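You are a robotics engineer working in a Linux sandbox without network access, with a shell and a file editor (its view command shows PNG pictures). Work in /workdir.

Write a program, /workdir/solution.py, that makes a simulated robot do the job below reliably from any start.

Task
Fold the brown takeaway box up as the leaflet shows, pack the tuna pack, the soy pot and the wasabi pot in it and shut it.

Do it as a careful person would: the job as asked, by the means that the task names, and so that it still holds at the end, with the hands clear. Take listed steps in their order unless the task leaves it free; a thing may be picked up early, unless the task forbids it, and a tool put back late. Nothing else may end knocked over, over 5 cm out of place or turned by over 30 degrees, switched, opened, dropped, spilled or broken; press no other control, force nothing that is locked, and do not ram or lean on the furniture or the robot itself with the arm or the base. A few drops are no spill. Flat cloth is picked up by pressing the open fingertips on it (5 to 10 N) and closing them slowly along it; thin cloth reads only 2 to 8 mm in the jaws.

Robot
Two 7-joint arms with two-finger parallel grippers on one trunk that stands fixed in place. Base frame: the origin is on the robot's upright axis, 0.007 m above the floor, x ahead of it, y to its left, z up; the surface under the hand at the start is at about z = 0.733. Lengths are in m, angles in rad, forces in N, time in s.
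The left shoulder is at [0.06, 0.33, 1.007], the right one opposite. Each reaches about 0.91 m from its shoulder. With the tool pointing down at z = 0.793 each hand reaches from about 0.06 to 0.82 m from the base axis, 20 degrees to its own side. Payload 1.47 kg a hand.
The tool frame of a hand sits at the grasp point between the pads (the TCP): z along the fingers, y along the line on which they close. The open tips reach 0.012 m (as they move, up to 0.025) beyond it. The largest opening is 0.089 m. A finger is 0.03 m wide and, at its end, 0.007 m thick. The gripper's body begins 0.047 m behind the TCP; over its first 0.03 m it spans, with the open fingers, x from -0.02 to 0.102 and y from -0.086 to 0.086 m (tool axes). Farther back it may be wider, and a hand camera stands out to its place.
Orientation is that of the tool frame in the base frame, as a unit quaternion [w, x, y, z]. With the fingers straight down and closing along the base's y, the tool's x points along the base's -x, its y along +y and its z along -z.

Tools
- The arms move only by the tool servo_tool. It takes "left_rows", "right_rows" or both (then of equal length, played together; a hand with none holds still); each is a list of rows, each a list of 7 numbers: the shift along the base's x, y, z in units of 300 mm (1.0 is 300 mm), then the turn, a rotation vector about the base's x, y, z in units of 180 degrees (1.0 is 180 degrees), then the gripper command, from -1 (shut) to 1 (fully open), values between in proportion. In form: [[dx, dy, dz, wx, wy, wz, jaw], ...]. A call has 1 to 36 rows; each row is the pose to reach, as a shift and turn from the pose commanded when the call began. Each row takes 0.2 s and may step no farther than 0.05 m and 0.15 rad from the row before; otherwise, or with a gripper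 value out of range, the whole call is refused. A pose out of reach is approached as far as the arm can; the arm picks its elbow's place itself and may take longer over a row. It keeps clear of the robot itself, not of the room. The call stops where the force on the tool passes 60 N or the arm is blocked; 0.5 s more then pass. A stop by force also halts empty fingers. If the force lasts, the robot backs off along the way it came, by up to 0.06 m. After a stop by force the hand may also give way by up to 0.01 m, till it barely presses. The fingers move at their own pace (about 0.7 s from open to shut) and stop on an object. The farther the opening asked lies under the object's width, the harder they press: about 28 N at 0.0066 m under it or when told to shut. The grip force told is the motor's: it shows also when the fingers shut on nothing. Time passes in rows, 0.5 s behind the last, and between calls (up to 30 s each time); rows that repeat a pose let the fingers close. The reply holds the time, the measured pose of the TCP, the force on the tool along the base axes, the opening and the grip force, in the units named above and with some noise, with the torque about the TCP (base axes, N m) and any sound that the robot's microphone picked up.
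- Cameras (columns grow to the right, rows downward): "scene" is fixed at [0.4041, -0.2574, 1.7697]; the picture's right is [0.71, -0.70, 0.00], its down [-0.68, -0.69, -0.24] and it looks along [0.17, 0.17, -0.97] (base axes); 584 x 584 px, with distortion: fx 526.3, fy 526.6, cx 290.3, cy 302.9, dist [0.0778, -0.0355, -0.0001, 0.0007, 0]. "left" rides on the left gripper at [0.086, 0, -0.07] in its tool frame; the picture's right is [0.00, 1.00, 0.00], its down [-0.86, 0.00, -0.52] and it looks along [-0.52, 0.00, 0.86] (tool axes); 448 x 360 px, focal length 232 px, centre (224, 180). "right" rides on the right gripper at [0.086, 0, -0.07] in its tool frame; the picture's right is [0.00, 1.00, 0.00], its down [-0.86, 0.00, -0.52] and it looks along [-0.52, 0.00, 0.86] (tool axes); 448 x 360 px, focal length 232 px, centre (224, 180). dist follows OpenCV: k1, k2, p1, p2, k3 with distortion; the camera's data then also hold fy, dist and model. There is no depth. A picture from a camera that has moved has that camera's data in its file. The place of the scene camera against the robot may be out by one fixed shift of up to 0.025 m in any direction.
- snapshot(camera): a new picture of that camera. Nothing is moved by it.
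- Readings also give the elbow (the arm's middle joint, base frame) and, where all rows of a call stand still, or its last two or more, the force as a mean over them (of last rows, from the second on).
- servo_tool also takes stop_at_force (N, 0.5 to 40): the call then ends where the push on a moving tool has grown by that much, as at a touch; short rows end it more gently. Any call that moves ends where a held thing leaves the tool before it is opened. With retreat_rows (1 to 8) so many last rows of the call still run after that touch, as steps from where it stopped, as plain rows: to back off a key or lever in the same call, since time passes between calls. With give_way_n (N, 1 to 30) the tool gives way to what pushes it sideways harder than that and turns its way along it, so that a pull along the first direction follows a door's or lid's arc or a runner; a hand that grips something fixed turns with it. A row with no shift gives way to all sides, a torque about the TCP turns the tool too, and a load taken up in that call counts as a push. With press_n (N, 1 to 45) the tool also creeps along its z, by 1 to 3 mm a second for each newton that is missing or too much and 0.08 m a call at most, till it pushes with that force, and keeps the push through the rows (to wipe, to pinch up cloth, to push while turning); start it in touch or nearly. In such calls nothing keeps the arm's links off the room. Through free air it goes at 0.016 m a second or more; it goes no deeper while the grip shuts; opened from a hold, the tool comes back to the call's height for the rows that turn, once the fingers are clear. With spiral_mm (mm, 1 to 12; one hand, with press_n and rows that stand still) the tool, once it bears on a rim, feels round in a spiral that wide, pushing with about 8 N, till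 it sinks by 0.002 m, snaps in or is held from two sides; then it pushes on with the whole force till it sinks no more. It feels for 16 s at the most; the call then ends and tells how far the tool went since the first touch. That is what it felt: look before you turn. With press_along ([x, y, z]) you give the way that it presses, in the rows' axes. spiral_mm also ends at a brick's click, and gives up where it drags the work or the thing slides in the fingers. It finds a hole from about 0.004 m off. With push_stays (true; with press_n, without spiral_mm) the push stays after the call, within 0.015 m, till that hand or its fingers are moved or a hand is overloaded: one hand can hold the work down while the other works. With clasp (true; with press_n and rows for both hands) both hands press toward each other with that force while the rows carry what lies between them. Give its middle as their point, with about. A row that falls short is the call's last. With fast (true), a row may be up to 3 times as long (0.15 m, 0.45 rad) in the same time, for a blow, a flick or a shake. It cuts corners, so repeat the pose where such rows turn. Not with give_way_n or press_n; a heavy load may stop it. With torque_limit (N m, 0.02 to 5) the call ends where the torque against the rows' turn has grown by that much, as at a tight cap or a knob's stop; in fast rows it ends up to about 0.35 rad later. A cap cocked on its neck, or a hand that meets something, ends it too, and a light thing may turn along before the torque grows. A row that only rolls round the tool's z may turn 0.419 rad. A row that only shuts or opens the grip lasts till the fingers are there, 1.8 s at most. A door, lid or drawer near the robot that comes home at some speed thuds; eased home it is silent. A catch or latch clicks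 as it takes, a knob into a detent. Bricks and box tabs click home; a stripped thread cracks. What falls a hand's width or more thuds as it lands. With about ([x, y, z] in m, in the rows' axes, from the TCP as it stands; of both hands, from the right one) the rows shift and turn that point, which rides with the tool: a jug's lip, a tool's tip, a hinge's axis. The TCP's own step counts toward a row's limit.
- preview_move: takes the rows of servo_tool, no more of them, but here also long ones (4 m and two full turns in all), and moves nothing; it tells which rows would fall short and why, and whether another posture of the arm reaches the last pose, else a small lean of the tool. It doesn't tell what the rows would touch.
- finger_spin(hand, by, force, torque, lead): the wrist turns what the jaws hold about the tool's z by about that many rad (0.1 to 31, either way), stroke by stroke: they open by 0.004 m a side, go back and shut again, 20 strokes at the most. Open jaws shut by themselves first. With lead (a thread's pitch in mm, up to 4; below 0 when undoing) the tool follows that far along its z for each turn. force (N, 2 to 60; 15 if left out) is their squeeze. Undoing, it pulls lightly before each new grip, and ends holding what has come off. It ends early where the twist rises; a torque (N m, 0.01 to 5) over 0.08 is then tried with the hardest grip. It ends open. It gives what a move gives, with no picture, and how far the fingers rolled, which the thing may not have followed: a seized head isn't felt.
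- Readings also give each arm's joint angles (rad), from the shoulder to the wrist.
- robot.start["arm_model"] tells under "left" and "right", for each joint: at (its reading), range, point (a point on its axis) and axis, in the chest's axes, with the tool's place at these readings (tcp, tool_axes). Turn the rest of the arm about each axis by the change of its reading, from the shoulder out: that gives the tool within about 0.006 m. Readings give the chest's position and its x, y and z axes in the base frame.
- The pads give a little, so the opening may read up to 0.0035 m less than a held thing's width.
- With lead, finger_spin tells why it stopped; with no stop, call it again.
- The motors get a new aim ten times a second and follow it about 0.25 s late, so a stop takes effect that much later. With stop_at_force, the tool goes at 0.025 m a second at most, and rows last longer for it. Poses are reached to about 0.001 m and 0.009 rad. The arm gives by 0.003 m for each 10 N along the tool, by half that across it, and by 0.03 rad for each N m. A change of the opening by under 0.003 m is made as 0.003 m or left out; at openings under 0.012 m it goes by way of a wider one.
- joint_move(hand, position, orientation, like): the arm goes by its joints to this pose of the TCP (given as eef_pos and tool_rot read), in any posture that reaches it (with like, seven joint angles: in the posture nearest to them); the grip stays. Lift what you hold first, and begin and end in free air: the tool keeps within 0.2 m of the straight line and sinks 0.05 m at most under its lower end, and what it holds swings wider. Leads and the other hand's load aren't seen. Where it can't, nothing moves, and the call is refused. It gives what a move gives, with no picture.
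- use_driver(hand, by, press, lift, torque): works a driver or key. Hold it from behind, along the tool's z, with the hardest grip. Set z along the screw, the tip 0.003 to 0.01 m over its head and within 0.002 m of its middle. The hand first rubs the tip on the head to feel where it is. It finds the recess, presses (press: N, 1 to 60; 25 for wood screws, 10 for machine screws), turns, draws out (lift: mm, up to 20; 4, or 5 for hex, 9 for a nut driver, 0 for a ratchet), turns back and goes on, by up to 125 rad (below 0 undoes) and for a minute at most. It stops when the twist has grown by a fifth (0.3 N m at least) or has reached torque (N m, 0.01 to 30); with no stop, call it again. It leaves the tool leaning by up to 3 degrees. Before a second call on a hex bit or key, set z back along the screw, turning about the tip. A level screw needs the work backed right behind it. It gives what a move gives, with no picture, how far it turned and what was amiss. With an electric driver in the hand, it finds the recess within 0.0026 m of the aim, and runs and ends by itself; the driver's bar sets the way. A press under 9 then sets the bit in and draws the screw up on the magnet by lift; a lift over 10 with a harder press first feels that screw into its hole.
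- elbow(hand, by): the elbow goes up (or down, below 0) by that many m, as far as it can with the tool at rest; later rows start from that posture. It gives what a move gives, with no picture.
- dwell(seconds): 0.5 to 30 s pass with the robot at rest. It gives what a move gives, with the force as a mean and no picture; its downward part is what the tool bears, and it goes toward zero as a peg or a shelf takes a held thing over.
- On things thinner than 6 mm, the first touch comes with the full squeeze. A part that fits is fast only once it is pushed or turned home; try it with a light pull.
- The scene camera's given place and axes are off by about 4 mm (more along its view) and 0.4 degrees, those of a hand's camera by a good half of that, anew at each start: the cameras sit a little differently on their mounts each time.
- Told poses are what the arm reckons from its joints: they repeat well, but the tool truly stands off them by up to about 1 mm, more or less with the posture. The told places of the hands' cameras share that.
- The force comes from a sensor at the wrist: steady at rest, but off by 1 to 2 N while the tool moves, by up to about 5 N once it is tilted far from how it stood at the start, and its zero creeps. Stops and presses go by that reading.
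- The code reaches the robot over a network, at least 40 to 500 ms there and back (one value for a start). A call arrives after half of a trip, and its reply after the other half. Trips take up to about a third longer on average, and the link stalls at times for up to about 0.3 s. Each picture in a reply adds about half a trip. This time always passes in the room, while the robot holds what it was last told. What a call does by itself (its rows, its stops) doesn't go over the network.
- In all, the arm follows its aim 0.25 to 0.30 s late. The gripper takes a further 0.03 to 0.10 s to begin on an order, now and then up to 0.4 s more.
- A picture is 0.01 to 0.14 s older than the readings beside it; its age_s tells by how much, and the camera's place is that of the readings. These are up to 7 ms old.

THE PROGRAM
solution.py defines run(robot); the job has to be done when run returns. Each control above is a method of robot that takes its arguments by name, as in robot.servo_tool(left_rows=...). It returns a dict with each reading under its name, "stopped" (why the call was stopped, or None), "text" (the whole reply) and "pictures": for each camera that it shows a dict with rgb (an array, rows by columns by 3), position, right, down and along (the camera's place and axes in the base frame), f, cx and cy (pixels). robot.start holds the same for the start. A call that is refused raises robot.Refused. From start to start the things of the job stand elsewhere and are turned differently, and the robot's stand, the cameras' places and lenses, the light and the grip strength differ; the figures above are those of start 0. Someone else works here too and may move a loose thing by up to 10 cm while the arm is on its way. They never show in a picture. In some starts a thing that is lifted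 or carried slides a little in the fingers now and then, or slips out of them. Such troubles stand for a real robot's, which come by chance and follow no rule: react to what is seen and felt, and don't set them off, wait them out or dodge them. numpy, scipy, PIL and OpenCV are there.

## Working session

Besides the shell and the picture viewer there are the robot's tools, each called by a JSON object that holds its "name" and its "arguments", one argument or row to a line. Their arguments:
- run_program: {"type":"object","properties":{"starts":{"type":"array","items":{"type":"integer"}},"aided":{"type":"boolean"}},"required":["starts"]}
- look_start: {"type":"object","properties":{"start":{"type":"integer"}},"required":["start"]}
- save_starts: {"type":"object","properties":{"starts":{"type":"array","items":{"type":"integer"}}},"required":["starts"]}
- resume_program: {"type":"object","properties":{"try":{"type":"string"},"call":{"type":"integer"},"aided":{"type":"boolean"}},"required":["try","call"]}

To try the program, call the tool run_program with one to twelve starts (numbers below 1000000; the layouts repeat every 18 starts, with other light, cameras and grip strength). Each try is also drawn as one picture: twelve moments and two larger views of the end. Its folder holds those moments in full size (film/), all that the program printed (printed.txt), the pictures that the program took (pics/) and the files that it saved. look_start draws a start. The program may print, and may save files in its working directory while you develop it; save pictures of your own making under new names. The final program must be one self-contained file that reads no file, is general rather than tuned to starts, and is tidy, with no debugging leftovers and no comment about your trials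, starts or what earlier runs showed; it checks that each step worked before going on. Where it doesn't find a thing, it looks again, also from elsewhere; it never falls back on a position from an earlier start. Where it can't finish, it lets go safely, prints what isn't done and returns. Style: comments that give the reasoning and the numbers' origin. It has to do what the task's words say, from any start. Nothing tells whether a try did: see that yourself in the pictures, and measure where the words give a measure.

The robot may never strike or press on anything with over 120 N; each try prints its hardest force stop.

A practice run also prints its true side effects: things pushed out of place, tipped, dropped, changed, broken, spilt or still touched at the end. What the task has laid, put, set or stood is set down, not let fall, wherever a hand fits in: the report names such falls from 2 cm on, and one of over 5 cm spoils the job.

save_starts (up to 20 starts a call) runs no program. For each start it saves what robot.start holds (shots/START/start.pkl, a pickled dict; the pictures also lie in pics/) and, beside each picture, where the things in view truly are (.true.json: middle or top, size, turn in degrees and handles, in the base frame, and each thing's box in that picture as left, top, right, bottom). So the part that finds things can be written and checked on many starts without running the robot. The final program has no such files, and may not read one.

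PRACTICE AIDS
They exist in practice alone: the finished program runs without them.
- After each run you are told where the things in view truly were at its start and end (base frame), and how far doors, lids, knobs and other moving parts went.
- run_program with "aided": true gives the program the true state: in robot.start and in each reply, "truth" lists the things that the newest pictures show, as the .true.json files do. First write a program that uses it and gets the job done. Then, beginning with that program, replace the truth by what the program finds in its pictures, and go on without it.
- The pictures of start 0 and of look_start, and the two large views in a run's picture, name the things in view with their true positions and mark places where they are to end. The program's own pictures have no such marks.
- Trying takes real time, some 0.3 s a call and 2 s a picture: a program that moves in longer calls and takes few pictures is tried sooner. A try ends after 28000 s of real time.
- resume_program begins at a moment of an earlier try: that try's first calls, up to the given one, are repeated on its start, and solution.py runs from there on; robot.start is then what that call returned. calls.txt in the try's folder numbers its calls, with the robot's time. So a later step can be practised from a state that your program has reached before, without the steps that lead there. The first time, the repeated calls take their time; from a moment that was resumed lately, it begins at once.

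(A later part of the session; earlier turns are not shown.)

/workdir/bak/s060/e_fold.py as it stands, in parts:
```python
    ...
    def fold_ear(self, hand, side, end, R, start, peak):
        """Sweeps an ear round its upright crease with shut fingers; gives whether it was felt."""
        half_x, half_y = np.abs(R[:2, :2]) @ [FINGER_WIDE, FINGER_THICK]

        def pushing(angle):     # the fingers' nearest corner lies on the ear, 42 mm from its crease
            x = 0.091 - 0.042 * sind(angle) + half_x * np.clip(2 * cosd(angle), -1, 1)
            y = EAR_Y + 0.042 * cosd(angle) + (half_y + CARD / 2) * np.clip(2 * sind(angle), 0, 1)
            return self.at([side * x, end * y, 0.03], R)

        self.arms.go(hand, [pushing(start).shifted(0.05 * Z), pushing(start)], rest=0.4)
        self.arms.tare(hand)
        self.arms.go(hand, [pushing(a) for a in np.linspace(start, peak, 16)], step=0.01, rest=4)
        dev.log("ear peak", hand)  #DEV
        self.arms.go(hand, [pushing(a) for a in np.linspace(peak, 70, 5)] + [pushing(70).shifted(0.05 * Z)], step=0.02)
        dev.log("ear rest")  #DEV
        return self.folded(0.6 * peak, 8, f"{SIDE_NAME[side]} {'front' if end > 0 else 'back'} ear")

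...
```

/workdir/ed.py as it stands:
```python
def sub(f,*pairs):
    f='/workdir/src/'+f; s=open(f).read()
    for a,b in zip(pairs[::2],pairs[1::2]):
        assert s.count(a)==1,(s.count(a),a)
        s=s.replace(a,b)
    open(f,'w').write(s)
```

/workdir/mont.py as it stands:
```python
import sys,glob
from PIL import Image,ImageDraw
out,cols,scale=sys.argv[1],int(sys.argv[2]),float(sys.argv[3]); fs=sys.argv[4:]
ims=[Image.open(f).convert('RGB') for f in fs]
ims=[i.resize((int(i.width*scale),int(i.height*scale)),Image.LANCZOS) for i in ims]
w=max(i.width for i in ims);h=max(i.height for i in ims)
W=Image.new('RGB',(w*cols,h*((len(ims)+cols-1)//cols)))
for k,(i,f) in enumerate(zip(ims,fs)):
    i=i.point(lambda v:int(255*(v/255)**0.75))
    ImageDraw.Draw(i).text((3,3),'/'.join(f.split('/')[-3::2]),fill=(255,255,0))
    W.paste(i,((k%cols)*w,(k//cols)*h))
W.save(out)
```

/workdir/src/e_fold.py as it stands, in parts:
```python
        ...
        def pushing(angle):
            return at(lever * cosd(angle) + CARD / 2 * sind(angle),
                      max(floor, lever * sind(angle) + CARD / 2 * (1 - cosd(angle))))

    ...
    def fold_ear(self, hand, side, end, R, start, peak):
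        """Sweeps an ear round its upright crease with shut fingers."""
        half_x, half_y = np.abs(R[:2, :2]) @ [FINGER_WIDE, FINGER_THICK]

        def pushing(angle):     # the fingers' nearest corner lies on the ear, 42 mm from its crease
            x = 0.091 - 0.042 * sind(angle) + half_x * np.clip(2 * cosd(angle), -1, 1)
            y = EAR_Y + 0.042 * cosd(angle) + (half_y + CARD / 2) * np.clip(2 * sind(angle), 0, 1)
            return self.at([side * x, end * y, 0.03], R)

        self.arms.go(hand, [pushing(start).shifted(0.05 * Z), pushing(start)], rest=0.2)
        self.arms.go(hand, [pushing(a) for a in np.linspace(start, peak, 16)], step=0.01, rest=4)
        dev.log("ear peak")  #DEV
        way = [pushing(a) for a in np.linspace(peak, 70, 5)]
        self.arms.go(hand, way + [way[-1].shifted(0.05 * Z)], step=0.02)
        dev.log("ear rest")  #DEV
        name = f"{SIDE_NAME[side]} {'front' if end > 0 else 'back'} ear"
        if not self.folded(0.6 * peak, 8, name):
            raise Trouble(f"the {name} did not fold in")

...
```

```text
truly, parts that move: brown takeaway box back wall turns from 90 (shut) to 0 (open) degrees: 0.1 at the start, -3.1 to 90.6 on the way, 87.9 at the end; brown takeaway box right back ear turns from 90 (shut) to 0 (open) degrees: 0.1 at the start, -56.4 to 157.8 on the way, 91.7 at the end; brown takeaway box lid turns from 90 (shut) to 0 (open) degrees: -0.1 at the start, -2 to 94.2 on the way, 94.2 at the end; brown takeaway box left back ear turns from 90 (shut) to 0 (open) degrees: 0.1 at the start, -41.6 to 160 on the way, 92.1 at the end; brown takeaway box right side turns from 90 (shut) to 0 (open) degrees: -0 at the start, -0 to 154.2 on the way, 89.9 at the end; brown takeaway box right lid wing turns from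 90 (shut) to 0 (open) degrees: 0 at the start, -0.3 to 107.9 on the way, 88 at the end; brown takeaway box right front ear turns from 90 (shut) to 0 (open) degrees: 0 at the start, -56.5 to 141 on the way, 89.6 at the end; brown takeaway box left side turns from 90 (shut) to 0 (open) degrees: -0 at the start, -0 to 150.4 on the way, 89.7 at the end
The box is folded, packed and shut.

start 4022: the program ran to its end; ended at 766 s after 389 calls; force stops 0; side effects: none; picture: runs/085_start4022/film.png
truly, at the start (base frame, m): brown takeaway box middle [0.608, -0.201, 0.751], turned -175.0 degrees; tuna pack middle [0.591, 0.202, 0.763], turned -154.0 degrees; brown takeaway box inside top [0.608, -0.203, 0.752], turned -175.0 degrees; soy pot middle [0.622, 0.138, 0.764], turned -154.0 degrees; wasabi pot middle [0.654, 0.071, 0.764], turned -154.0 degrees; brown takeaway box right back ear middle [0.508, -0.328, 0.751], turned to 0.1 degrees (shut 90.0, open 0.0); brown takeaway box right side middle [0.497, -0.212, 0.751], turned to 0.0 degrees (shut 90.0, open 0.0); brown takeaway box back wall middle [0.619, -0.318, 0.751], turned to 0.0 degrees (shut 90.0, open 0.0); brown takeaway box right lid wing middle [0.529, -0.442, 0.751], turned to 0.0 degrees (shut 90.0, open 0.0); brown takeaway box right front ear middle [0.486, -0.095, 0.751], turned to -0.0 degrees (shut 90.0, open 0.0); brown takeaway box lid middle [0.63, -0.429, 0.751], turned to -0.0 degrees (shut 90.0, open 0.0); brown takeaway box front wall middle [0.597, -0.084, 0.751], turned to 0.1 degrees (shut 90.0, open 0.0); brown takeaway box left back ear middle [0.731, -0.307, 0.751], turned to 0.1 degrees (shut 90.0, open 0.0); brown takeaway box left side middle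 [0.72, -0.191, 0.751], turned to 0.0 degrees (shut 90.0, open 0.0); brown takeaway box wall top middle [0.595, -0.056, 0.751], turned to 0.0 degrees (shut 90.0, open 0.0); brown takeaway box inner wall middle [0.592, -0.027, 0.751], turned to 0.0 degrees (shut 90.0, open 0.0)
truly, at the end (base frame, m): brown takeaway box middle [0.514, -0.14, 0.751], turned 180.0 degrees; brown takeaway box inside top [0.514, -0.142, 0.752], turned 180.0 degrees; brown takeaway box wall top middle [0.514, -0.052, 0.802], turned to 94.7 degrees (shut 90.0, open 0.0); brown takeaway box front wall middle [0.514, -0.049, 0.776], turned to 89.5 degrees (shut 90.0, open 0.0); brown takeaway box inner wall middle [0.514, -0.056, 0.776], turned to 84.4 degrees (shut 90.0, open 0.0); brown takeaway box lid flap middle [0.514, -0.06, 0.775], turned to 85.9 degrees (shut 90.0, open 0.0); order tray middle [0.622, 0.138, 0.753], turned -154.0 degrees; brown takeaway box back wall middle [0.514, -0.233, 0.776], turned to 87.9 degrees (shut 90.0, open 0.0); brown takeaway box left back ear middle [0.572, -0.228, 0.776], turned to 91.8 degrees (shut 90.0, open 0.0); brown takeaway box lid middle [0.514, -0.147, 0.799], turned to 93.9 degrees (shut 90.0, open 0.0); brown takeaway box left lid wing middle [0.595, -0.145, 0.779], turned to 93.7 degrees (shut 90.0, open 0.0); brown takeaway box right lid wing middle [0.431, -0.145, 0.779], turned to 88.0 degrees (shut 90.0, open 0.0); brown takeaway box left side middle [0.601, -0.14, 0.776], turned to 89.8 degrees (shut 90.0, open 0.0); brown takeaway box right side middle [0.428, -0.14, 0.776], turned to 89.9 degrees (shut 90.0, open 0.0); grinder head middle [0.711, 0.317, 0.874], turned -98.0 degrees; grinder nut middle [0.711, 0.317, 0.902],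 turned -98.0 degrees
truly, parts that move: brown takeaway box right back ear turns from 90 (shut) to 0 (open) degrees: 0.1 at the start, -44.9 to 155.6 on the way, 90.6 at the end; brown takeaway box right side turns from 90 (shut) to 0 (open) degrees: 0 at the start, 0 to 150.9 on the way, 89.9 at the end; brown takeaway box back wall turns from 90 (shut) to 0 (open) degrees: 0 at the start, -0.3 to 90.5 on the way, 87.9 at the end; brown takeaway box right lid wing turns from 90 (shut) to 0 (open) degrees: 0 at the start, -0.1 to 108.5 on the way, 88 at the end; brown takeaway box right front ear turns from 90 (shut) to 0 (open) degrees: -0 at the start, -44.9 to 139.4 on the way, 89.6 at the end; brown takeaway box lid turns from 90 (shut) to 0 (open) degrees: -0 at the start, -3 to 93.9 on the way, 93.9 at the end; brown takeaway box front wall turns from 90 (shut) to 0 (open) degrees: 0.1 at the start, -0.1 to 91.8 on the way, 89.5 at the end; brown takeaway box left back ear turns from 90 (shut) to 0 (open) degrees: 0.1 at the start, -29.4 to 161 on the way, 91.8 at the end
The box is folded, packed and shut.

start 4023: the program ran to its end; ended at 822 s after 391 calls; force stops 0; side effects: none; picture: runs/085_start4023/film.png
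truly, at the start (base frame, m): brown takeaway box middle [0.513, -0.206, 0.75], turned 149.0 degrees; tuna pack middle [0.718, 0.115, 0.763], turned 69.0 degrees; brown takeaway box inside top [0.512, -0.208, 0.751], turned 149.0 degrees; soy pot middle [0.654, 0.14, 0.764], turned 69.0 degrees; wasabi pot middle [0.589, 0.166, 0.764], turned 69.0 degrees; grinder nut middle [0.571, 0.386, 0.914], turned -91.0 degrees; grinder head middle [0.571, 0.386, 0.884], turned -91.0 degrees; brown takeaway box right side middle [0.417, -0.148, 0.75], turned to 0.0 degrees (shut 90.0, open 0.0); grinder barrel middle [0.571, 0.386, 0.82], turned -91.0 degrees; brown takeaway box right back ear middle [0.356, -0.248, 0.75], turned to 0.1 degrees (shut 90.0, open 0.0); brown takeaway box back wall middle [0.452, -0.307, 0.75], turned to 0.0 degrees (shut 90.0, open 0.0); brown takeaway box right front ear middle [0.477, -0.048, 0.75], turned to -0.0 degrees (shut 90.0, open 0.0); order tray middle [0.654, 0.14, 0.752], turned 69.0 degrees; grinder foot middle [0.571, 0.386, 0.832], turned -91.0 degrees; brown takeaway box front wall middle [0.573, -0.106, 0.75], turned to 0.1 degrees (shut 90.0, open 0.0); brown takeaway box right lid wing middle [0.305, -0.353, 0.75], turned to 0.0 degrees (shut 90.0, open 0.0)
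truly, at the end (base frame, m): brown takeaway box middle [0.464, -0.142, 0.75], turned 180.0 degrees; brown takeaway box inside top [0.464, -0.143, 0.751], turned 180.0 degrees; brown takeaway box wall top middle [0.464, -0.053, 0.801], turned to 94.9 degrees (shut 90.0, open 0.0); brown takeaway box front wall middle [0.464, -0.05, 0.775], turned to 89.5 degrees (shut 90.0, open 0.0); brown takeaway box inner wall middle [0.464, -0.057, 0.775], turned to 84.3 degrees (shut 90.0, open 0.0); brown takeaway box lid flap middle [0.464, -0.061, 0.773], turned to 86.4 degrees (shut 90.0, open 0.0); brown takeaway box back wall middle [0.464, -0.234, 0.775], turned to 88.7 degrees (shut 90.0, open 0.0); brown takeaway box left back ear middle [0.522, -0.227, 0.775], turned to 95.7 degrees (shut 90.0, open 0.0); brown takeaway box lid middle [0.464, -0.148, 0.797], turned to 93.5 degrees (shut 90.0, open 0.0); order tray middle [0.654, 0.14, 0.752], turned 69.0 degrees; brown takeaway box left lid wing middle [0.544, -0.145, 0.778], turned to 96.0 degrees (shut 90.0, open 0.0); brown takeaway box right lid wing middle [0.381, -0.145, 0.777], turned to 88.0 degrees (shut 90.0, open 0.0); brown takeaway box right side middle [0.378, -0.141, 0.775], turned to 89.8 degrees (shut 90.0, open 0.0); brown takeaway box left side middle [0.551, -0.142, 0.775], turned to 90.1 degrees (shut 90.0, open 0.0); grinder head middle [0.571, 0.386, 0.884], turned -91.0 degrees; grinder nut middle [0.571, 0.386, 0.914], turned -91.0 degrees
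truly, parts that move: brown takeaway box right side turns from 90 (shut) to 0 (open) degrees: 0 at the start, 0 to 151.6 on the way, 89.8 at the end; brown takeaway box right back ear turns from 90 (shut) to 0 (open) degrees: 0.1 at the start, -47.8 to 158.1 on the way, 92.2 at the end; brown takeaway box back wall turns from 90 (shut) to 0 (open) degrees: 0 at the start, 0 to 90.6 on the way, 88.7 at the end; brown takeaway box right front ear turns from 90 (shut) to 0 (open) degrees: -0 at the start, -47.8 to 140.1 on the way, 89.6 at the end; brown takeaway box front wall turns from 90 (shut) to 0 (open) degrees: 0.1 at the start, -0.3 to 91 on the way, 89.5 at the end; brown takeaway box right lid wing turns from 90 (shut) to 0 (open) degrees: 0 at the start, 0 to 103.9 on the way, 88 at the end; brown takeaway box left side turns from 90 (shut) to 0 (open) degrees: 0 at the start, 0 to 151.4 on the way, 90.1 at the end; brown takeaway box left back ear turns from 90 (shut) to 0 (open) degrees: 0.1 at the start, -45.1 to 165.3 on the way, 95.7 at the end
The box is folded, packed and shut.

start 4024: the program ran to its end; ended at 748 s after 388 calls; force stops 0; side effects: none; picture: runs/085_start4024/film.png
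truly, at the start (base frame, m): brown takeaway box middle [0.492, -0.196, 0.746], turned -180.0 degrees; tuna pack middle [0.492, 0.07, 0.759], turned 14.0 degrees; brown takeaway box inside top [0.492, -0.198, 0.747], turned -180.0 degrees; soy pot middle [0.476, 0.136, 0.759], turned 14.0 degrees; wasabi pot middle [0.459, 0.204, 0.759], turned 14.0 degrees; grinder nut middle [0.461, 0.352, 0.902], turned -87.0 degrees; grinder head middle [0.461, 0.352, 0.873], turned -87.0 degrees; brown takeaway box right side middle [0.38, -0.196, 0.746], turned to 0.0 degrees (shut 90.0, open 0.0); brown takeaway box back wall middle [0.493, -0.314, 0.746], turned to 0.0 degrees (shut 90.0, open 0.0); brown takeaway box right back ear middle [0.381, -0.313, 0.746], turned to 0.1 degrees (shut 90.0, open 0.0); grinder barrel middle [0.461, 0.352, 0.812], turned -87.0 degrees; brown takeaway box left side middle [0.605, -0.196, 0.746], turned to 0.0 degrees (shut 90.0, open 0.0); brown takeaway box front wall middle [0.492, -0.079, 0.746], turned to 0.1 degrees (shut 90.0, open 0.0); brown takeaway box right front ear middle [0.38, -0.079, 0.746], turned to -0.0 degrees (shut 90.0, open 0.0); brown takeaway box left back ear middle [0.605, -0.313, 0.746], turned to 0.1 degrees (shut 90.0, open 0.0); brown takeaway box lid middle [0.493, -0.426, 0.746], turned to -0.0 degrees (shut 90.0, open 0.0)
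truly, at the end (base frame, m): brown takeaway box middle [0.462, -0.143, 0.746], turned 180.0 degrees; brown takeaway box inside top [0.462, -0.144, 0.747], turned 180.0 degrees; order tray middle [0.476, 0.136, 0.748], turned 14.0 degrees; brown takeaway box wall top middle [0.462, -0.054, 0.797], turned to 94.6 degrees (shut 90.0, open 0.0); brown takeaway box front wall middle [0.462, -0.051, 0.771], turned to 89.5 degrees (shut 90.0, open 0.0); brown takeaway box inner wall middle [0.462, -0.058, 0.771], turned to 84.6 degrees (shut 90.0, open 0.0); brown takeaway box lid flap middle [0.462, -0.062, 0.77], turned to 86.1 degrees (shut 90.0, open 0.0); brown takeaway box back wall middle [0.461, -0.235, 0.771], turned to 88.2 degrees (shut 90.0, open 0.0); brown takeaway box left back ear middle [0.519, -0.23, 0.771], turned to 93.4 degrees (shut 90.0, open 0.0); brown takeaway box lid middle [0.462, -0.149, 0.794], turned to 93.7 degrees (shut 90.0, open 0.0); brown takeaway box left lid wing middle [0.542, -0.147, 0.774], turned to 93.8 degrees (shut 90.0, open 0.0); brown takeaway box right lid wing middle [0.379, -0.146, 0.774], turned to 87.9 degrees (shut 90.0, open 0.0); brown takeaway box left side middle [0.548, -0.143, 0.771], turned to 89.8 degrees (shut 90.0, open 0.0); brown takeaway box right side middle [0.375, -0.142, 0.771], turned to 89.7 degrees (shut 90.0, open 0.0); grinder head middle [0.461, 0.352, 0.873], turned -87.0 degrees; grinder nut middle [0.461, 0.352, 0.902], turned -87.0 degrees
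truly, parts that move: brown takeaway box right side turns from 90 (shut) to 0 (open) degrees: 0 at the start, 0 to 152.4 on the way, 89.7 at the end; brown takeaway box back wall turns from 90 (shut) to 0 (open) degrees: 0 at the start, -0.2 to 90.6 on the way, 88.2 at the end; brown takeaway box right back ear turns from 90 (shut) to 0 (open) degrees: 0.1 at the start, -50.2 to 157.7 on the way, 91.6 at the end; brown takeaway box left side turns from 90 (shut) to 0 (open) degrees: 0 at the start, 0 to 148.2 on the way, 89.8 at the end; brown takeaway box front wall turns from 90 (shut) to 0 (open) degrees: 0.1 at the start, -0.1 to 91.4 on the way, 89.5 at the end; brown takeaway box right front ear turns from 90 (shut) to 0 (open) degrees: -0 at the start, -50.3 to 140.4 on the way, 89.6 at the end; brown takeaway box left back ear turns from 90 (shut) to 0 (open) degrees: 0.1 at the start, -32.8 to 161.3 on the way, 93.4 at the end; brown takeaway box lid turns from 90 (shut) to 0 (open) degrees: -0 at the start, -2.6 to 93.7 on the way, 93.7 at the end
The box is folded, packed and shut.

start 4025: the program ran to its end; ended at 802 s after 389 calls; force stops 0; side effects: none; picture: runs/085_start4025/film.png
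truly, at the start (base frame, m): brown takeaway box middle [0.596, -0.29, 0.735], turned -167.0 degrees; tuna pack middle [0.689, 0.234, 0.748], turned 161.0 degrees; brown takeaway box inside top [0.596, -0.292, 0.736], turned -167.0 degrees; soy pot middle [0.663, 0.161, 0.747], turned 161.0 degrees; wasabi pot middle [0.636, 0.084, 0.747], turned 161.0 degrees; grinder nut middle [0.624, 0.394, 0.894], turned -89.0 degrees; grinder head middle [0.624, 0.394, 0.865], turned -89.0 degrees; grinder barrel middle [0.624, 0.394, 0.802], turned -89.0 degrees; order tray middle [0.663, 0.161, 0.738], turned 161.0 degrees; brown takeaway box right front ear middle [0.46, -0.201, 0.735], turned to -0.0 degrees (shut 90.0, open 0.0); grinder foot middle [0.624, 0.394, 0.815], turned -89.0 degrees; brown takeaway box right side middle [0.486, -0.315, 0.735], turned to 0.0 degrees (shut 90.0, open 0.0); brown takeaway box front wall middle [0.569, -0.176, 0.735], turned to 0.1 degrees (shut 90.0, open 0.0); brown takeaway box wall top middle [0.563, -0.148, 0.735], turned to 0.0 degrees (shut 90.0, open 0.0); brown takeaway box inner wall middle [0.557, -0.12, 0.735], turned to 0.0 degrees (shut 90.0, open 0.0); brown takeaway box right back ear middle [0.513, -0.429, 0.735], turned to 0.1 degrees (shut 90.0, open 0.0)
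truly, at the end (base frame, m): brown takeaway box middle [0.515, -0.143, 0.735], turned -180.0 degrees; brown takeaway box inside top [0.515, -0.145, 0.736], turned -180.0 degrees; brown takeaway box wall top middle [0.514, -0.055, 0.786], turned to 94.9 degrees (shut 90.0, open 0.0); brown takeaway box front wall middle [0.514, -0.052, 0.761], turned to 89.5 degrees (shut 90.0, open 0.0); brown takeaway box inner wall middle [0.514, -0.059, 0.76], turned to 84.3 degrees (shut 90.0, open 0.0); brown takeaway box back wall middle [0.515, -0.235, 0.761], turned to 89.5 degrees (shut 90.0, open 0.0); brown takeaway box left back ear middle [0.573, -0.23, 0.76], turned to 92.9 degrees (shut 90.0, open 0.0); order tray middle [0.663, 0.161, 0.738], turned 161.0 degrees; brown takeaway box lid middle [0.515, -0.149, 0.783], turned to 92.7 degrees (shut 90.0, open 0.0); brown takeaway box right lid wing middle [0.432, -0.147, 0.763], turned to 88.0 degrees (shut 90.0, open 0.0); brown takeaway box left lid wing middle [0.595, -0.146, 0.763], turned to 95.5 degrees (shut 90.0, open 0.0); brown takeaway box right side middle [0.428, -0.144, 0.761], turned to 89.9 degrees (shut 90.0, open 0.0); brown takeaway box left side middle [0.601, -0.143, 0.761], turned to 90.0 degrees (shut 90.0, open 0.0); grinder head middle [0.624, 0.394, 0.865], turned -89.0 degrees; grinder nut middle [0.624, 0.394, 0.894], turned -89.0 degrees; grinder barrel middle [0.624, 0.394, 0.802], turned -89.0 degrees
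truly, parts that move: brown takeaway box right front ear turns from 90 (shut) to 0 (open) degrees: -0 at the start, -54.8 to 140.5 on the way, 89.6 at the end; brown takeaway box right side turns from 90 (shut) to 0 (open) degrees: 0 at the start, 0 to 153.8 on the way, 89.9 at the end; brown takeaway box front wall turns from 90 (shut) to 0 (open) degrees: 0.1 at the start, -0.7 to 90.9 on the way, 89.5 at the end; brown takeaway box wall top turns from 90 (shut) to 0 (open) degrees: 0 at the start, 0 to 97.2 on the way, 94.9 at the end; brown takeaway box inner wall turns from 90 (shut) to 0 (open) degrees: 0 at the start, 0 to 109.4 on the way, 84.3 at the end; brown takeaway box right back ear turns from 90 (shut) to 0 (open) degrees: 0.1 at the start, -54.7 to 156.8 on the way, 91.3 at the end; brown takeaway box left front ear turns from 90 (shut) to 0 (open) degrees: -0 at the start, -50.3 to 140.6 on the way, 89.6 at the end; brown takeaway box back wall turns from 90 (shut) to 0 (open) degrees: 0 at the start, -0.4 to 90.6 on the way, 89.5 at the end
The box is folded, packed and shut.

start 4026: the program ran to its end; ended at 835 s after 389 calls; force stops 0; side effects: none; picture: runs/085_start4026/film.png
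truly, at the start (base frame, m): brown takeaway box middle [0.513, -0.016, 0.747], turned -148.0 degrees; tuna pack middle [0.498, 0.293, 0.759], turned -80.0 degrees; brown takeaway box inside top [0.514, -0.017, 0.748], turned -148.0 degrees; soy pot middle [0.571, 0.306, 0.759], turned -80.0 degrees; wasabi pot middle [0.648, 0.32, 0.759], turned -80.0 degrees; grinder nut middle [0.463, 0.527, 0.896], turned -82.0 degrees; grinder head middle [0.463, 0.527, 0.868], turned -82.0 degrees; grinder barrel middle [0.463, 0.527, 0.81], turned -82.0 degrees; grinder foot middle [0.463, 0.527, 0.821], turned -82.0 degrees; order tray middle [0.571, 0.306, 0.75], turned -80.0 degrees; brown takeaway box right side middle [0.417, -0.074, 0.747], turned to 0.0 degrees (shut 90.0, open 0.0); brown takeaway box right back ear middle [0.479, -0.174, 0.747], turned to 0.1 degrees (shut 90.0, open 0.0); worn burr middle [0.367, 0.64, 0.758], turned -82.0 degrees; brown takeaway box back wall middle [0.574, -0.115, 0.747], turned to 0.0 degrees (shut 90.0, open 0.0); spares dish middle [0.367, 0.64, 0.751], turned -82.0 degrees; scrap dish middle [0.515, 0.66, 0.751], turned -82.0 degrees
truly, at the end (base frame, m): brown takeaway box middle [0.464, -0.136, 0.747], turned -179.0 degrees; brown takeaway box inside top [0.464, -0.138, 0.748], turned -179.0 degrees; brown takeaway box wall top middle [0.463, -0.047, 0.798], turned to 94.5 degrees (shut 90.0, open 0.0); brown takeaway box front wall middle [0.463, -0.044, 0.773], turned to 89.5 degrees (shut 90.0, open 0.0); brown takeaway box inner wall middle [0.463, -0.051, 0.772], turned to 84.7 degrees (shut 90.0, open 0.0); brown takeaway box lid flap middle [0.463, -0.056, 0.77], turned to 85.4 degrees (shut 90.0, open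 0.0); brown takeaway box back wall middle [0.465, -0.229, 0.773], turned to 87.8 degrees (shut 90.0, open 0.0); brown takeaway box left back ear middle [0.523, -0.224, 0.773], turned to 89.5 degrees (shut 90.0, open 0.0); brown takeaway box lid middle [0.464, -0.143, 0.795], turned to 94.4 degrees (shut 90.0, open 0.0); brown takeaway box left side middle [0.551, -0.135, 0.773], turned to 89.7 degrees (shut 90.0, open 0.0); brown takeaway box left lid wing middle [0.544, -0.139, 0.775], turned to 96.4 degrees (shut 90.0, open 0.0); brown takeaway box right lid wing middle [0.381, -0.141, 0.775], turned to 87.9 degrees (shut 90.0, open 0.0); brown takeaway box right side middle [0.377, -0.137, 0.773], turned to 89.7 degrees (shut 90.0, open 0.0); order tray middle [0.571, 0.306, 0.75], turned -80.0 degrees; box leaflet middle [0.881, 0.16, 0.878], turned -82.0 degrees
truly, parts that move: brown takeaway box right side turns from 90 (shut) to 0 (open) degrees: 0 at the start, 0 to 152.3 on the way, 89.7 at the end; brown takeaway box right back ear turns from 90 (shut) to 0 (open) degrees: 0.1 at the start, -49.9 to 158.1 on the way, 89.8 at the end; brown takeaway box back wall turns from 90 (shut) to 0 (open) degrees: 0 at the start, 0 to 90.6 on the way, 87.8 at the end; brown takeaway box left front ear turns from 90 (shut) to 0 (open) degrees: -0 at the start, -45 to 140 on the way, 89.6 at the end; brown takeaway box right front ear turns from 90 (shut) to 0 (open) degrees: -0 at the start, -49.9 to 140.4 on the way, 89.6 at the end; brown takeaway box wall top turns from 90 (shut) to 0 (open) degrees: 0 at the start, 0 to 98.1 on the way, 94.5 at the end; brown takeaway box inner wall turns from 90 (shut) to 0 (open) degrees: 0 at the start, 0 to 102 on the way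, 84.7 at the end; brown takeaway box front wall turns from 90 (shut) to 0 (open) degrees: 0.1 at the start, -0.1 to 91.2 on the way, 89.5 at the end
The box is folded, packed and shut.

start 4027: the program ran to its end; ended at 868 s after 386 calls; force stops 0; side effects: none; picture: runs/085_start4027/film.png
truly, at the start (base frame, m): brown takeaway box middle [0.631, -0.21, 0.74], turned 172.0 degrees; tuna pack middle [0.681, 0.206, 0.753], turned 136.0 degrees; brown takeaway box inside top [0.631, -0.212, 0.742], turned 172.0 degrees; soy pot middle [0.634, 0.157, 0.753], turned 136.0 degrees; wasabi pot middle [0.585, 0.105, 0.753], turned 136.0 degrees; grinder nut middle [0.621, 0.372, 0.897], turned -89.0 degrees; grinder head middle [0.621, 0.372, 0.868], turned -89.0 degrees; brown takeaway box right side middle [0.52, -0.195, 0.74], turned to -0.0 degrees (shut 90.0, open 0.0); grinder barrel middle [0.621, 0.372, 0.807], turned -89.0 degrees; brown takeaway box right back ear middle [0.504, -0.311, 0.74], turned to 0.1 degrees (shut 90.0, open 0.0); order tray middle [0.634, 0.157, 0.743], turned 136.0 degrees; brown takeaway box right front ear middle [0.536, -0.079, 0.74], turned to 0.0 degrees (shut 90.0, open 0.0); grinder foot middle [0.621, 0.372, 0.819], turned -89.0 degrees; brown takeaway box back wall middle [0.615, -0.327, 0.74], turned to 0.1 degrees (shut 90.0, open 0.0); brown takeaway box front wall middle [0.647, -0.094, 0.74], turned to 0.1 degrees (shut 90.0, open 0.0); brown takeaway box right lid wing middle [0.498, -0.427, 0.74], turned to 0.0 degrees (shut 90.0, open 0.0)
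truly, at the end (base frame, m): brown takeaway box middle [0.519, -0.14, 0.74], turned -180.0 degrees; brown takeaway box inside top [0.519, -0.142, 0.742], turned -180.0 degrees; brown takeaway box wall top middle [0.519, -0.052, 0.791], turned to 92.4 degrees (shut 90.0, open 0.0); brown takeaway box front wall middle [0.519, -0.048, 0.766], turned to 89.5 degrees (shut 90.0, open 0.0); brown takeaway box inner wall middle [0.519, -0.055, 0.766], turned to 86.8 degrees (shut 90.0, open 0.0); brown takeaway box lid flap middle [0.519, -0.06, 0.764], turned to 86.0 degrees (shut 90.0, open 0.0); order tray middle [0.634, 0.157, 0.743], turned 136.0 degrees; brown takeaway box back wall middle [0.52, -0.233, 0.766], turned to 88.2 degrees (shut 90.0, open 0.0); brown takeaway box left back ear middle [0.578, -0.227, 0.766], turned to 93.2 degrees (shut 90.0, open 0.0); brown takeaway box lid middle [0.519, -0.147, 0.788], turned to 93.8 degrees (shut 90.0, open 0.0); brown takeaway box left side middle [0.606, -0.14, 0.766], turned to 89.7 degrees (shut 90.0, open 0.0); brown takeaway box right side middle [0.433, -0.141, 0.766], turned to 89.6 degrees (shut 90.0, open 0.0); brown takeaway box left lid wing middle [0.599, -0.144, 0.768], turned to 96.1 degrees (shut 90.0, open 0.0); brown takeaway box right lid wing middle [0.437, -0.144, 0.768], turned to 87.9 degrees (shut 90.0, open 0.0); grinder head middle [0.621, 0.372, 0.868], turned -89.0 degrees; grinder nut middle [0.621, 0.372, 0.897], turned -89.0 degrees
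truly, parts that move: brown takeaway box right side turns from 90 (shut) to 0 (open) degrees: -0 at the start, -0 to 150.6 on the way, 89.6 at the end; brown takeaway box right back ear turns from 90 (shut) to 0 (open) degrees: 0.1 at the start, -43.6 to 157.8 on the way, 92.2 at the end; brown takeaway box right front ear turns from 90 (shut) to 0 (open) degrees: 0 at the start, -43.7 to 140.3 on the way, 89.6 at the end; brown takeaway box back wall turns from 90 (shut) to 0 (open) degrees: 0.1 at the start, 0 to 90.6 on the way, 88.2 at the end; brown takeaway box front wall turns from 90 (shut) to 0 (open) degrees: 0.1 at the start, -0.7 to 91.4 on the way, 89.5 at the end; brown takeaway box right lid wing turns from 90 (shut) to 0 (open) degrees: 0 at the start, -0.3 to 103 on the way, 87.9 at the end; brown takeaway box lid turns from 90 (shut) to 0 (open) degrees: -0.1 at the start, -2.7 to 93.8 on the way, 93.8 at the end; brown takeaway box left back ear turns from 90 (shut) to 0 (open) degrees: 0.1 at the start, -29.9 to 160.2 on the way, 93.2 at the end
The box is folded, packed and shut.

start 4028: the program ran to its end; ended at 896 s after 390 calls; force stops 0; side effects: none; picture: runs/085_start4028/film.png
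truly, at the start (base frame, m): brown takeaway box middle [0.461, -0.146, 0.745], turned -148.0 degrees; tuna pack middle [0.49, 0.235, 0.757], turned -102.0 degrees; brown takeaway box inside top [0.462, -0.148, 0.746], turned -148.0 degrees; soy pot middle [0.564, 0.219, 0.757], turned -102.0 degrees; wasabi pot middle [0.642, 0.202, 0.757], turned -102.0 degrees; grinder head middle [0.47, 0.403, 0.877], turned -85.0 degrees; grinder barrel middle [0.47, 0.403, 0.814], turned -85.0 degrees; brown takeaway box front wall middle [0.399, -0.047, 0.745], turned to 0.1 degrees (shut 90.0, open 0.0); order tray middle [0.564, 0.219, 0.747], turned -102.0 degrees; brown takeaway box left side middle [0.556, -0.087, 0.745], turned to 0.0 degrees (shut 90.0, open 0.0); brown takeaway box wall top middle [0.383, -0.023, 0.745], turned to 0.0 degrees (shut 90.0, open 0.0); brown takeaway box right side middle [0.366, -0.206, 0.745], turned to 0.0 degrees (shut 90.0, open 0.0); brown takeaway box left front ear middle [0.494, 0.013, 0.745], turned to -0.0 degrees (shut 90.0, open 0.0); brown takeaway box inner wall middle [0.368, 0.002, 0.745], turned to 0.0 degrees (shut 90.0, open 0.0); brown takeaway box right front ear middle [0.304, -0.106, 0.745], turned to -0.0 degrees (shut 90.0, open 0.0); brown takeaway box back wall middle [0.523, -0.246, 0.745], turned to 0.0 degrees (shut 90.0, open 0.0)
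truly, at the end (base frame, m): brown takeaway box middle [0.464, -0.143, 0.745], turned -180.0 degrees; brown takeaway box inside top [0.464, -0.145, 0.746], turned -180.0 degrees; brown takeaway box wall top middle [0.463, -0.054, 0.796], turned to 94.8 degrees (shut 90.0, open 0.0); brown takeaway box front wall middle [0.463, -0.051, 0.771], turned to 89.5 degrees (shut 90.0, open 0.0); brown takeaway box inner wall middle [0.463, -0.058, 0.77], turned to 84.4 degrees (shut 90.0, open 0.0); brown takeaway box lid flap middle [0.463, -0.062, 0.768], turned to 87.4 degrees (shut 90.0, open 0.0); brown takeaway box back wall middle [0.464, -0.235, 0.771], turned to 89.5 degrees (shut 90.0, open 0.0); brown takeaway box left back ear middle [0.522, -0.23, 0.771], turned to 92.4 degrees (shut 90.0, open 0.0); brown takeaway box lid middle [0.464, -0.148, 0.793], turned to 92.7 degrees (shut 90.0, open 0.0); order tray middle [0.564, 0.219, 0.747], turned -102.0 degrees; brown takeaway box left lid wing middle [0.543, -0.145, 0.773], turned to 96.9 degrees (shut 90.0, open 0.0); brown takeaway box right lid wing middle [0.381, -0.146, 0.773], turned to 87.9 degrees (shut 90.0, open 0.0); brown takeaway box left side middle [0.55, -0.143, 0.771], turned to 89.8 degrees (shut 90.0, open 0.0); brown takeaway box right side middle [0.377, -0.143, 0.771], turned to 89.8 degrees (shut 90.0, open 0.0); grinder head middle [0.47, 0.403, 0.877], turned -85.0 degrees; grinder barrel middle [0.47, 0.403, 0.814], turned -85.0 degrees
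truly, parts that move: brown takeaway box front wall turns from 90 (shut) to 0 (open) degrees: 0.1 at the start, -0.6 to 90.8 on the way, 89.5 at the end; brown takeaway box left side turns from 90 (shut) to 0 (open) degrees: 0 at the start, 0 to 154.8 on the way, 89.8 at the end; brown takeaway box wall top turns from 90 (shut) to 0 (open) degrees: 0 at the start, 0 to 96.3 on the way, 94.8 at the end; brown takeaway box right side turns from 90 (shut) to 0 (open) degrees: 0 at the start, 0 to 154.6 on the way, 89.8 at the end; brown takeaway box left front ear turns from 90 (shut) to 0 (open) degrees: -0 at the start, -57 to 139.5 on the way, 89.6 at the end; brown takeaway box inner wall turns from 90 (shut) to 0 (open) degrees: 0 at the start, 0 to 109.8 on the way, 84.4 at the end; brown takeaway box right front ear turns from 90 (shut) to 0 (open) degrees: -0 at the start, -57.7 to 139.8 on the way, 89.6 at the end; brown takeaway box back wall turns from 90 (shut) to 0 (open) degrees: 0 at the start, -3.1 to 90.6 on the way, 89.5 at the end
The box is folded, packed and shut.

start 4029: the program ran to its end; ended at 796 s after 391 calls; force stops 0; side effects: none; picture: runs/085_start4029/film.png
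truly, at the start (base frame, m): brown takeaway box middle [0.555, -0.228, 0.737], turned 156.0 degrees; tuna pack middle [0.581, 0.199, 0.749], turned -133.0 degrees; brown takeaway box inside top [0.555, -0.23, 0.738], turned 156.0 degrees; soy pot middle [0.631, 0.151, 0.75], turned -133.0 degrees; wasabi pot middle [0.684, 0.102, 0.75], turned -133.0 degrees; brown takeaway box right back ear middle [0.405, -0.288, 0.737], turned to 0.1 degrees (shut 90.0, open 0.0); brown takeaway box right side middle [0.453, -0.182, 0.737], turned to 0.0 degrees (shut 90.0, open 0.0); brown takeaway box back wall middle [0.507, -0.335, 0.737], turned to 0.0 degrees (shut 90.0, open 0.0); grinder nut middle [0.627, 0.344, 0.899], turned -98.0 degrees; brown takeaway box right lid wing middle [0.366, -0.398, 0.737], turned to 0.0 degrees (shut 90.0, open 0.0); brown takeaway box lid middle [0.461, -0.437, 0.737], turned to -0.0 degrees (shut 90.0, open 0.0); grinder head middle [0.627, 0.344, 0.869], turned -98.0 degrees; brown takeaway box left back ear middle [0.609, -0.381, 0.737], turned to 0.1 degrees (shut 90.0, open 0.0); brown takeaway box right front ear middle [0.502, -0.075, 0.737], turned to -0.0 degrees (shut 90.0, open 0.0); brown takeaway box left side middle [0.657, -0.275, 0.737], turned to 0.0 degrees (shut 90.0, open 0.0); brown takeaway box front wall middle [0.604, -0.121, 0.737], turned to 0.1 degrees (shut 90.0, open 0.0)
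truly, at the end (base frame, m): brown takeaway box middle [0.461, -0.142, 0.737], turned 180.0 degrees; brown takeaway box inside top [0.461, -0.143, 0.738], turned 180.0 degrees; brown takeaway box wall top middle [0.462, -0.053, 0.788], turned to 94.8 degrees (shut 90.0, open 0.0); brown takeaway box front wall middle [0.462, -0.05, 0.763], turned to 89.5 degrees (shut 90.0, open 0.0); brown takeaway box inner wall middle [0.462, -0.057, 0.762], turned to 84.4 degrees (shut 90.0, open 0.0); brown takeaway box lid flap middle [0.462, -0.061, 0.76], turned to 85.4 degrees (shut 90.0, open 0.0); brown takeaway box back wall middle [0.46, -0.234, 0.763], turned to 87.8 degrees (shut 90.0, open 0.0); brown takeaway box left back ear middle [0.519, -0.23, 0.762], turned to 89.5 degrees (shut 90.0, open 0.0); brown takeaway box lid middle [0.461, -0.149, 0.785], turned to 94.4 degrees (shut 90.0, open 0.0); order tray middle [0.631, 0.151, 0.74], turned -133.0 degrees; brown takeaway box left lid wing middle [0.541, -0.147, 0.765], turned to 95.2 degrees (shut 90.0, open 0.0); brown takeaway box right lid wing middle [0.378, -0.145, 0.765], turned to 87.9 degrees (shut 90.0, open 0.0); brown takeaway box right side middle [0.375, -0.141, 0.763], turned to 89.8 degrees (shut 90.0, open 0.0); brown takeaway box left side middle [0.548, -0.142, 0.763], turned to 89.8 degrees (shut 90.0, open 0.0); grinder head middle [0.627, 0.344, 0.869], turned -98.0 degrees; grinder nut middle [0.627, 0.344, 0.899], turned -98.0 degrees
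truly, parts that move: brown takeaway box right back ear turns from 90 (shut) to 0 (open) degrees: 0.1 at the start, -59 to 157.4 on the way, 89.8 at the end; brown takeaway box right side turns from 90 (shut) to 0 (open) degrees: 0 at the start, 0 to 155 on the way, 89.8 at the end; brown takeaway box back wall turns from 90 (shut) to 0 (open) degrees: 0 at the start, -3.1 to 90.6 on the way, 87.8 at the end; brown takeaway box right lid wing turns from 90 (shut) to 0 (open) degrees: 0 at the start, -0.2 to 102.8 on the way, 87.9 at the end; brown takeaway box lid turns from 90 (shut) to 0 (open) degrees: -0 at the start, -1.8 to 94.4 on the way, 94.4 at the end; brown takeaway box left back ear turns from 90 (shut) to 0 (open) degrees: 0.1 at the start, -46.3 to 158 on the way, 89.5 at the end; brown takeaway box right front ear turns from 90 (shut) to 0 (open) degrees: -0 at the start, -59.1 to 140.8 on the way, 89.6 at the end; brown takeaway box left side turns from 90 (shut) to 0 (open) degrees: 0 at the start, 0 to 151.7 on the way, 89.8 at the end
The box is folded, packed and shut.

start 4030: the program ran to its end; ended at 808 s after 394 calls; force stops 0; side effects: none; picture: runs/085_start4030/film.png
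truly, at the start (base frame, m): brown takeaway box middle [0.499, -0.109, 0.738], turned -154.0 degrees; tuna pack middle [0.509, 0.295, 0.75], turned 162.0 degrees; brown takeaway box inside top [0.5, -0.11, 0.739], turned -154.0 degrees; soy pot middle [0.487, 0.231, 0.75], turned 162.0 degrees; wasabi pot middle [0.465, 0.164, 0.75], turned 162.0 degrees; grinder nut middle [0.445, 0.419, 0.879], turned -82.0 degrees; grinder head middle [0.445, 0.419, 0.853], turned -82.0 degrees; grinder barrel middle [0.445, 0.419, 0.797], turned -82.0 degrees; brown takeaway box right side middle [0.398, -0.157, 0.738], turned to 0.0 degrees (shut 90.0, open 0.0); brown takeaway box right front ear middle [0.347, -0.051, 0.738], turned to -0.0 degrees (shut 90.0, open 0.0); order tray middle [0.487, 0.231, 0.74], turned 162.0 degrees; brown takeaway box front wall middle [0.449, -0.003, 0.738], turned to 0.1 degrees (shut 90.0, open 0.0); brown takeaway box wall top middle [0.436, 0.023, 0.738], turned to 0.0 degrees (shut 90.0, open 0.0); grinder foot middle [0.445, 0.419, 0.808], turned -82.0 degrees; brown takeaway box inner wall middle [0.424, 0.049, 0.738], turned to 0.0 degrees (shut 90.0, open 0.0); brown takeaway box right back ear middle [0.449, -0.262, 0.738], turned to 0.1 degrees (shut 90.0, open 0.0)
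truly, at the end (base frame, m): brown takeaway box middle [0.467, -0.134, 0.738], turned 180.0 degrees; brown takeaway box inside top [0.467, -0.135, 0.739], turned 180.0 degrees; brown takeaway box wall top middle [0.467, -0.045, 0.788], turned to 94.4 degrees (shut 90.0, open 0.0); brown takeaway box front wall middle [0.467, -0.042, 0.763], turned to 89.5 degrees (shut 90.0, open 0.0); brown takeaway box inner wall middle [0.467, -0.049, 0.763], turned to 84.7 degrees (shut 90.0, open 0.0); brown takeaway box lid flap middle [0.467, -0.054, 0.761], turned to 85.3 degrees (shut 90.0, open 0.0); order tray middle [0.487, 0.231, 0.74], turned 162.0 degrees; brown takeaway box back wall middle [0.467, -0.226, 0.763], turned to 87.7 degrees (shut 90.0, open 0.0); brown takeaway box left back ear middle [0.525, -0.222, 0.763], turned to 89.5 degrees (shut 90.0, open 0.0); brown takeaway box lid middle [0.467, -0.141, 0.785], turned to 94.5 degrees (shut 90.0, open 0.0); brown takeaway box right side middle [0.38, -0.134, 0.763], turned to 89.7 degrees (shut 90.0, open 0.0); brown takeaway box right lid wing middle [0.384, -0.138, 0.765], turned to 87.9 degrees (shut 90.0, open 0.0); brown takeaway box left side middle [0.553, -0.134, 0.763], turned to 90.0 degrees (shut 90.0, open 0.0); brown takeaway box left lid wing middle [0.547, -0.138, 0.765], turned to 96.7 degrees (shut 90.0, open 0.0); grinder head middle [0.445, 0.419, 0.853], turned -82.0 degrees; grinder barrel middle [0.445, 0.419, 0.797], turned -82.0 degrees
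truly, parts that move: brown takeaway box right side turns from 90 (shut) to 0 (open) degrees: 0 at the start, 0 to 151.9 on the way, 89.7 at the end; brown takeaway box right front ear turns from 90 (shut) to 0 (open) degrees: -0 at the start, -48.8 to 140.7 on the way, 89.6 at the end; brown takeaway box front wall turns from 90 (shut) to 0 (open) degrees: 0.1 at the start, -1.2 to 91 on the way, 89.5 at the end; brown takeaway box wall top turns from 90 (shut) to 0 (open) degrees: 0 at the start, 0 to 98.1 on the way, 94.4 at the end; brown takeaway box inner wall turns from 90 (shut) to 0 (open) degrees: 0 at the start, 0 to 108.7 on the way, 84.7 at the end; brown takeaway box right back ear turns from 90 (shut) to 0 (open) degrees: 0.1 at the start, -48.8 to 157.3 on the way, 89.7 at the end; brown takeaway box left front ear turns from 90 (shut) to 0 (open) degrees: -0 at the start, -52.3 to 140.4 on the way, 89.6 at the end; brown takeaway box right lid wing turns from 90 (shut) to 0 (open) degrees: 0 at the start, 0 to 103.2 on the way, 87.9 at the end
The soy pot is not in the hand; looking for it again.
The box is folded, packed and shut.
```

```bash
cd /workdir && mkdir -p bak/s085 && cp src/* bak/s085/ && cp solution.py bak/s085/solution_final.py && P=runs/085_start4019/pics; ls $P | grep right.png | tr '\n' ' '; R=($(ls $P/*_right.png)); S=($(ls $P/*_left.png)); python3 mont.py v/t4019.png 4 0.8 ${R[11]} ${R[12]} ${R[13]} ${S[13]} ${R[-5]} ${R[-6]} ${R[-1]} ${S[-1]}
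./mk bring_box_near
```

```text
000_right.png 006_right.png 011_right.png 028_right.png 032_right.png 036_right.png 041_right.png 079_right.png 099_right.png 125_right.png 144_right.png 155_right.png 163_right.png 171_right.png 184_right.png 191_right.png 198_right.png 204_right.png 226_right.png 236_right.png 269_right.png 278_right.png 298_right.png 306_right.png 315_right.png 324_right.png 333_right.png 356_right.png 363_right.png 369_right.png 400_right.png 427_right.png 489_right.png 519_right.png 
```

View /workdir/v/t4019.png

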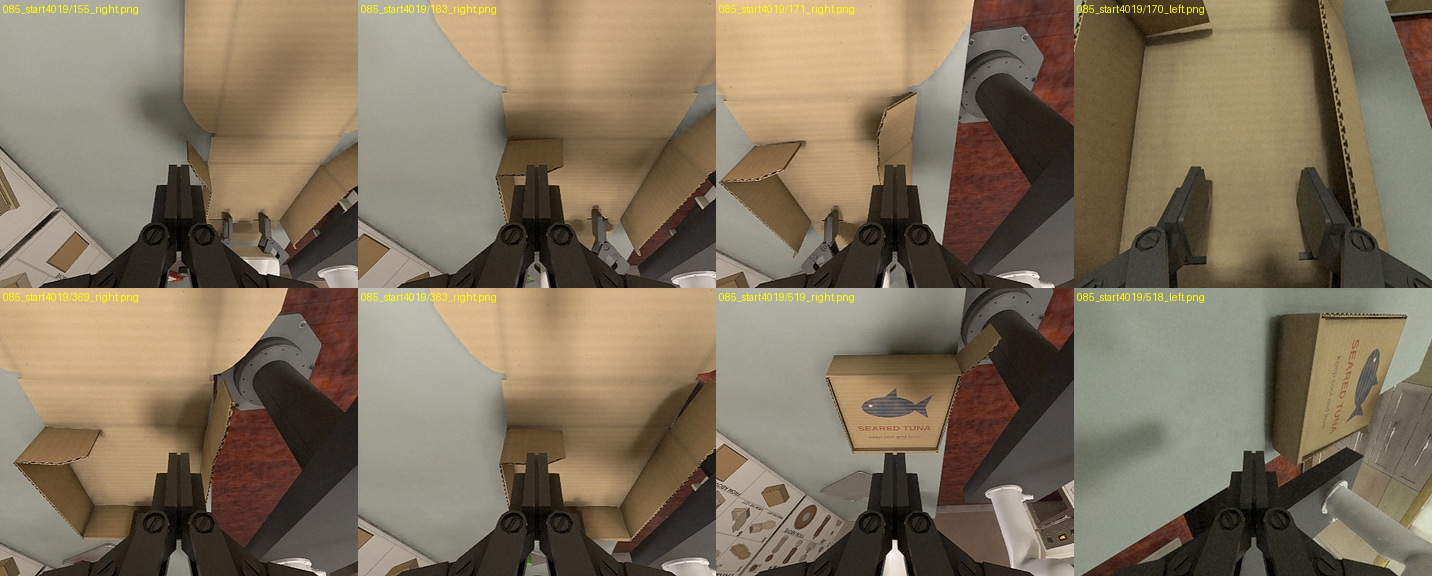

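```bash
cd /workdir && cat > /tmp/e.py <<'EOF'
from ed import sub
sub('e_fold.py','''dev.log("ear peak")''','''dev.log("ear peak", hand)''',
'''pushing(start)], rest=0.2)
''','''pushing(start)], rest=0.2)
        dev.log("ear start", hand)  #DEV
''')
EOF
PYTHONPATH=. python3 /tmp/e.py && ./mk bring_box_near
```

```text
(no output)
```

{"name": "run_program", "arguments": {
  "starts": [4019],
  "aided": true
}}

```text
start 4019: the program ran to its end; ended at 557 s after 260 calls; force stops 0; side effects: none; picture: runs/086_start4019/film.png
truly, at the start (base frame, m): brown takeaway box middle [0.553, -0.114, 0.751], turned -152.0 degrees; tuna pack middle [0.662, 0.31, 0.763], turned 132.0 degrees; brown takeaway box inside top [0.554, -0.115, 0.753], turned -152.0 degrees; soy pot middle [0.609, 0.262, 0.763], turned 132.0 degrees; wasabi pot middle [0.554, 0.212, 0.763], turned 132.0 degrees; brown takeaway box right front ear middle [0.399, -0.064, 0.751], turned to -0.0 degrees (shut 90.0, open 0.0); brown takeaway box front wall middle [0.497, -0.011, 0.751], turned to 0.1 degrees (shut 90.0, open 0.0); brown takeaway box right side middle [0.454, -0.167, 0.751], turned to 0.0 degrees (shut 90.0, open 0.0); brown takeaway box wall top middle [0.483, 0.015, 0.751], turned to 0.0 degrees (shut 90.0, open 0.0); brown takeaway box inner wall middle [0.47, 0.04, 0.751], turned to 0.0 degrees (shut 90.0, open 0.0); brown takeaway box left front ear middle [0.596, 0.043, 0.751], turned to -0.0 degrees (shut 90.0, open 0.0); brown takeaway box right back ear middle [0.51, -0.27, 0.751], turned to 0.1 degrees (shut 90.0, open 0.0); brown takeaway box left side middle [0.652, -0.06, 0.751], turned to 0.0 degrees (shut 90.0, open 0.0); brown takeaway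 box back wall middle [0.609, -0.217, 0.751], turned to 0.0 degrees (shut 90.0, open 0.0); grinder nut middle [0.519, 0.488, 0.903], turned -83.0 degrees; brown takeaway box left back ear middle [0.707, -0.163, 0.751], turned to 0.1 degrees (shut 90.0, open 0.0)
truly, at the end (base frame, m): brown takeaway box middle [0.5, -0.155, 0.751], turned -180.0 degrees; tuna pack middle [0.662, 0.31, 0.763], turned 132.0 degrees; brown takeaway box inside top [0.5, -0.156, 0.753], turned -180.0 degrees; soy pot middle [0.609, 0.262, 0.763], turned 132.0 degrees; wasabi pot middle [0.554, 0.212, 0.763], turned 132.0 degrees; brown takeaway box wall top middle [0.499, -0.066, 0.802], turned to 92.7 degrees (shut 90.0, open 0.0); brown takeaway box right back ear middle [0.442, -0.247, 0.777], turned to 83.0 degrees (shut 90.0, open 0.0); brown takeaway box left back ear middle [0.558, -0.246, 0.777], turned to 82.2 degrees (shut 90.0, open 0.0); brown takeaway box front wall middle [0.499, -0.063, 0.777], turned to 89.5 degrees (shut 90.0, open 0.0); brown takeaway box inner wall middle [0.499, -0.07, 0.777], turned to 86.4 degrees (shut 90.0, open 0.0); brown takeaway box back wall middle [0.5, -0.272, 0.751], turned to 0.0 degrees (shut 90.0, open 0.0); brown takeaway box right side middle [0.413, -0.155, 0.777], turned to 90.0 degrees (shut 90.0, open 0.0); brown takeaway box left side middle [0.586, -0.154, 0.777], turned to 89.9 degrees (shut 90.0, open 0.0); brown takeaway box lid middle [0.501, -0.384, 0.751], turned to -0.0 degrees (shut 90.0, open 0.0); brown takeaway box right lid wing middle [0.399, -0.388, 0.752], turned to 1.3 degrees (shut 90.0, open 0.0); brown takeaway box left lid wing middle [0.603, -0.387, 0.752], turned to 1.3 degrees (shut 90.0, open 0.0)
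truly, parts that move: brown takeaway box right front ear turns from 90 (shut) to 0 (open) degrees: -0 at the start, -65.8 to 142.8 on the way, 89.6 at the end; brown takeaway box front wall turns from 90 (shut) to 0 (open) degrees: 0.1 at the start, -0.4 to 90.6 on the way, 89.5 at the end; brown takeaway box right side turns from 90 (shut) to 0 (open) degrees: 0 at the start, 0 to 157.1 on the way, 90 at the end; brown takeaway box wall top turns from 90 (shut) to 0 (open) degrees: 0 at the start, -0.1 to 97.6 on the way, 92.7 at the end; brown takeaway box inner wall turns from 90 (shut) to 0 (open) degrees: 0 at the start, 0 to 109.6 on the way, 86.4 at the end; brown takeaway box left front ear turns from 90 (shut) to 0 (open) degrees: -0 at the start, -70 to 140.8 on the way, 89.6 at the end; brown takeaway box right back ear turns from 90 (shut) to 0 (open) degrees: 0.1 at the start, -65.8 to 143.2 on the way, 83 at the end; brown takeaway box left side turns from 90 (shut) to 0 (open) degrees: 0 at the start, 0 to 158.5 on the way, 89.9 at the end
Trouble: the inner wall would not go home
The box is folded, packed and shut.
```

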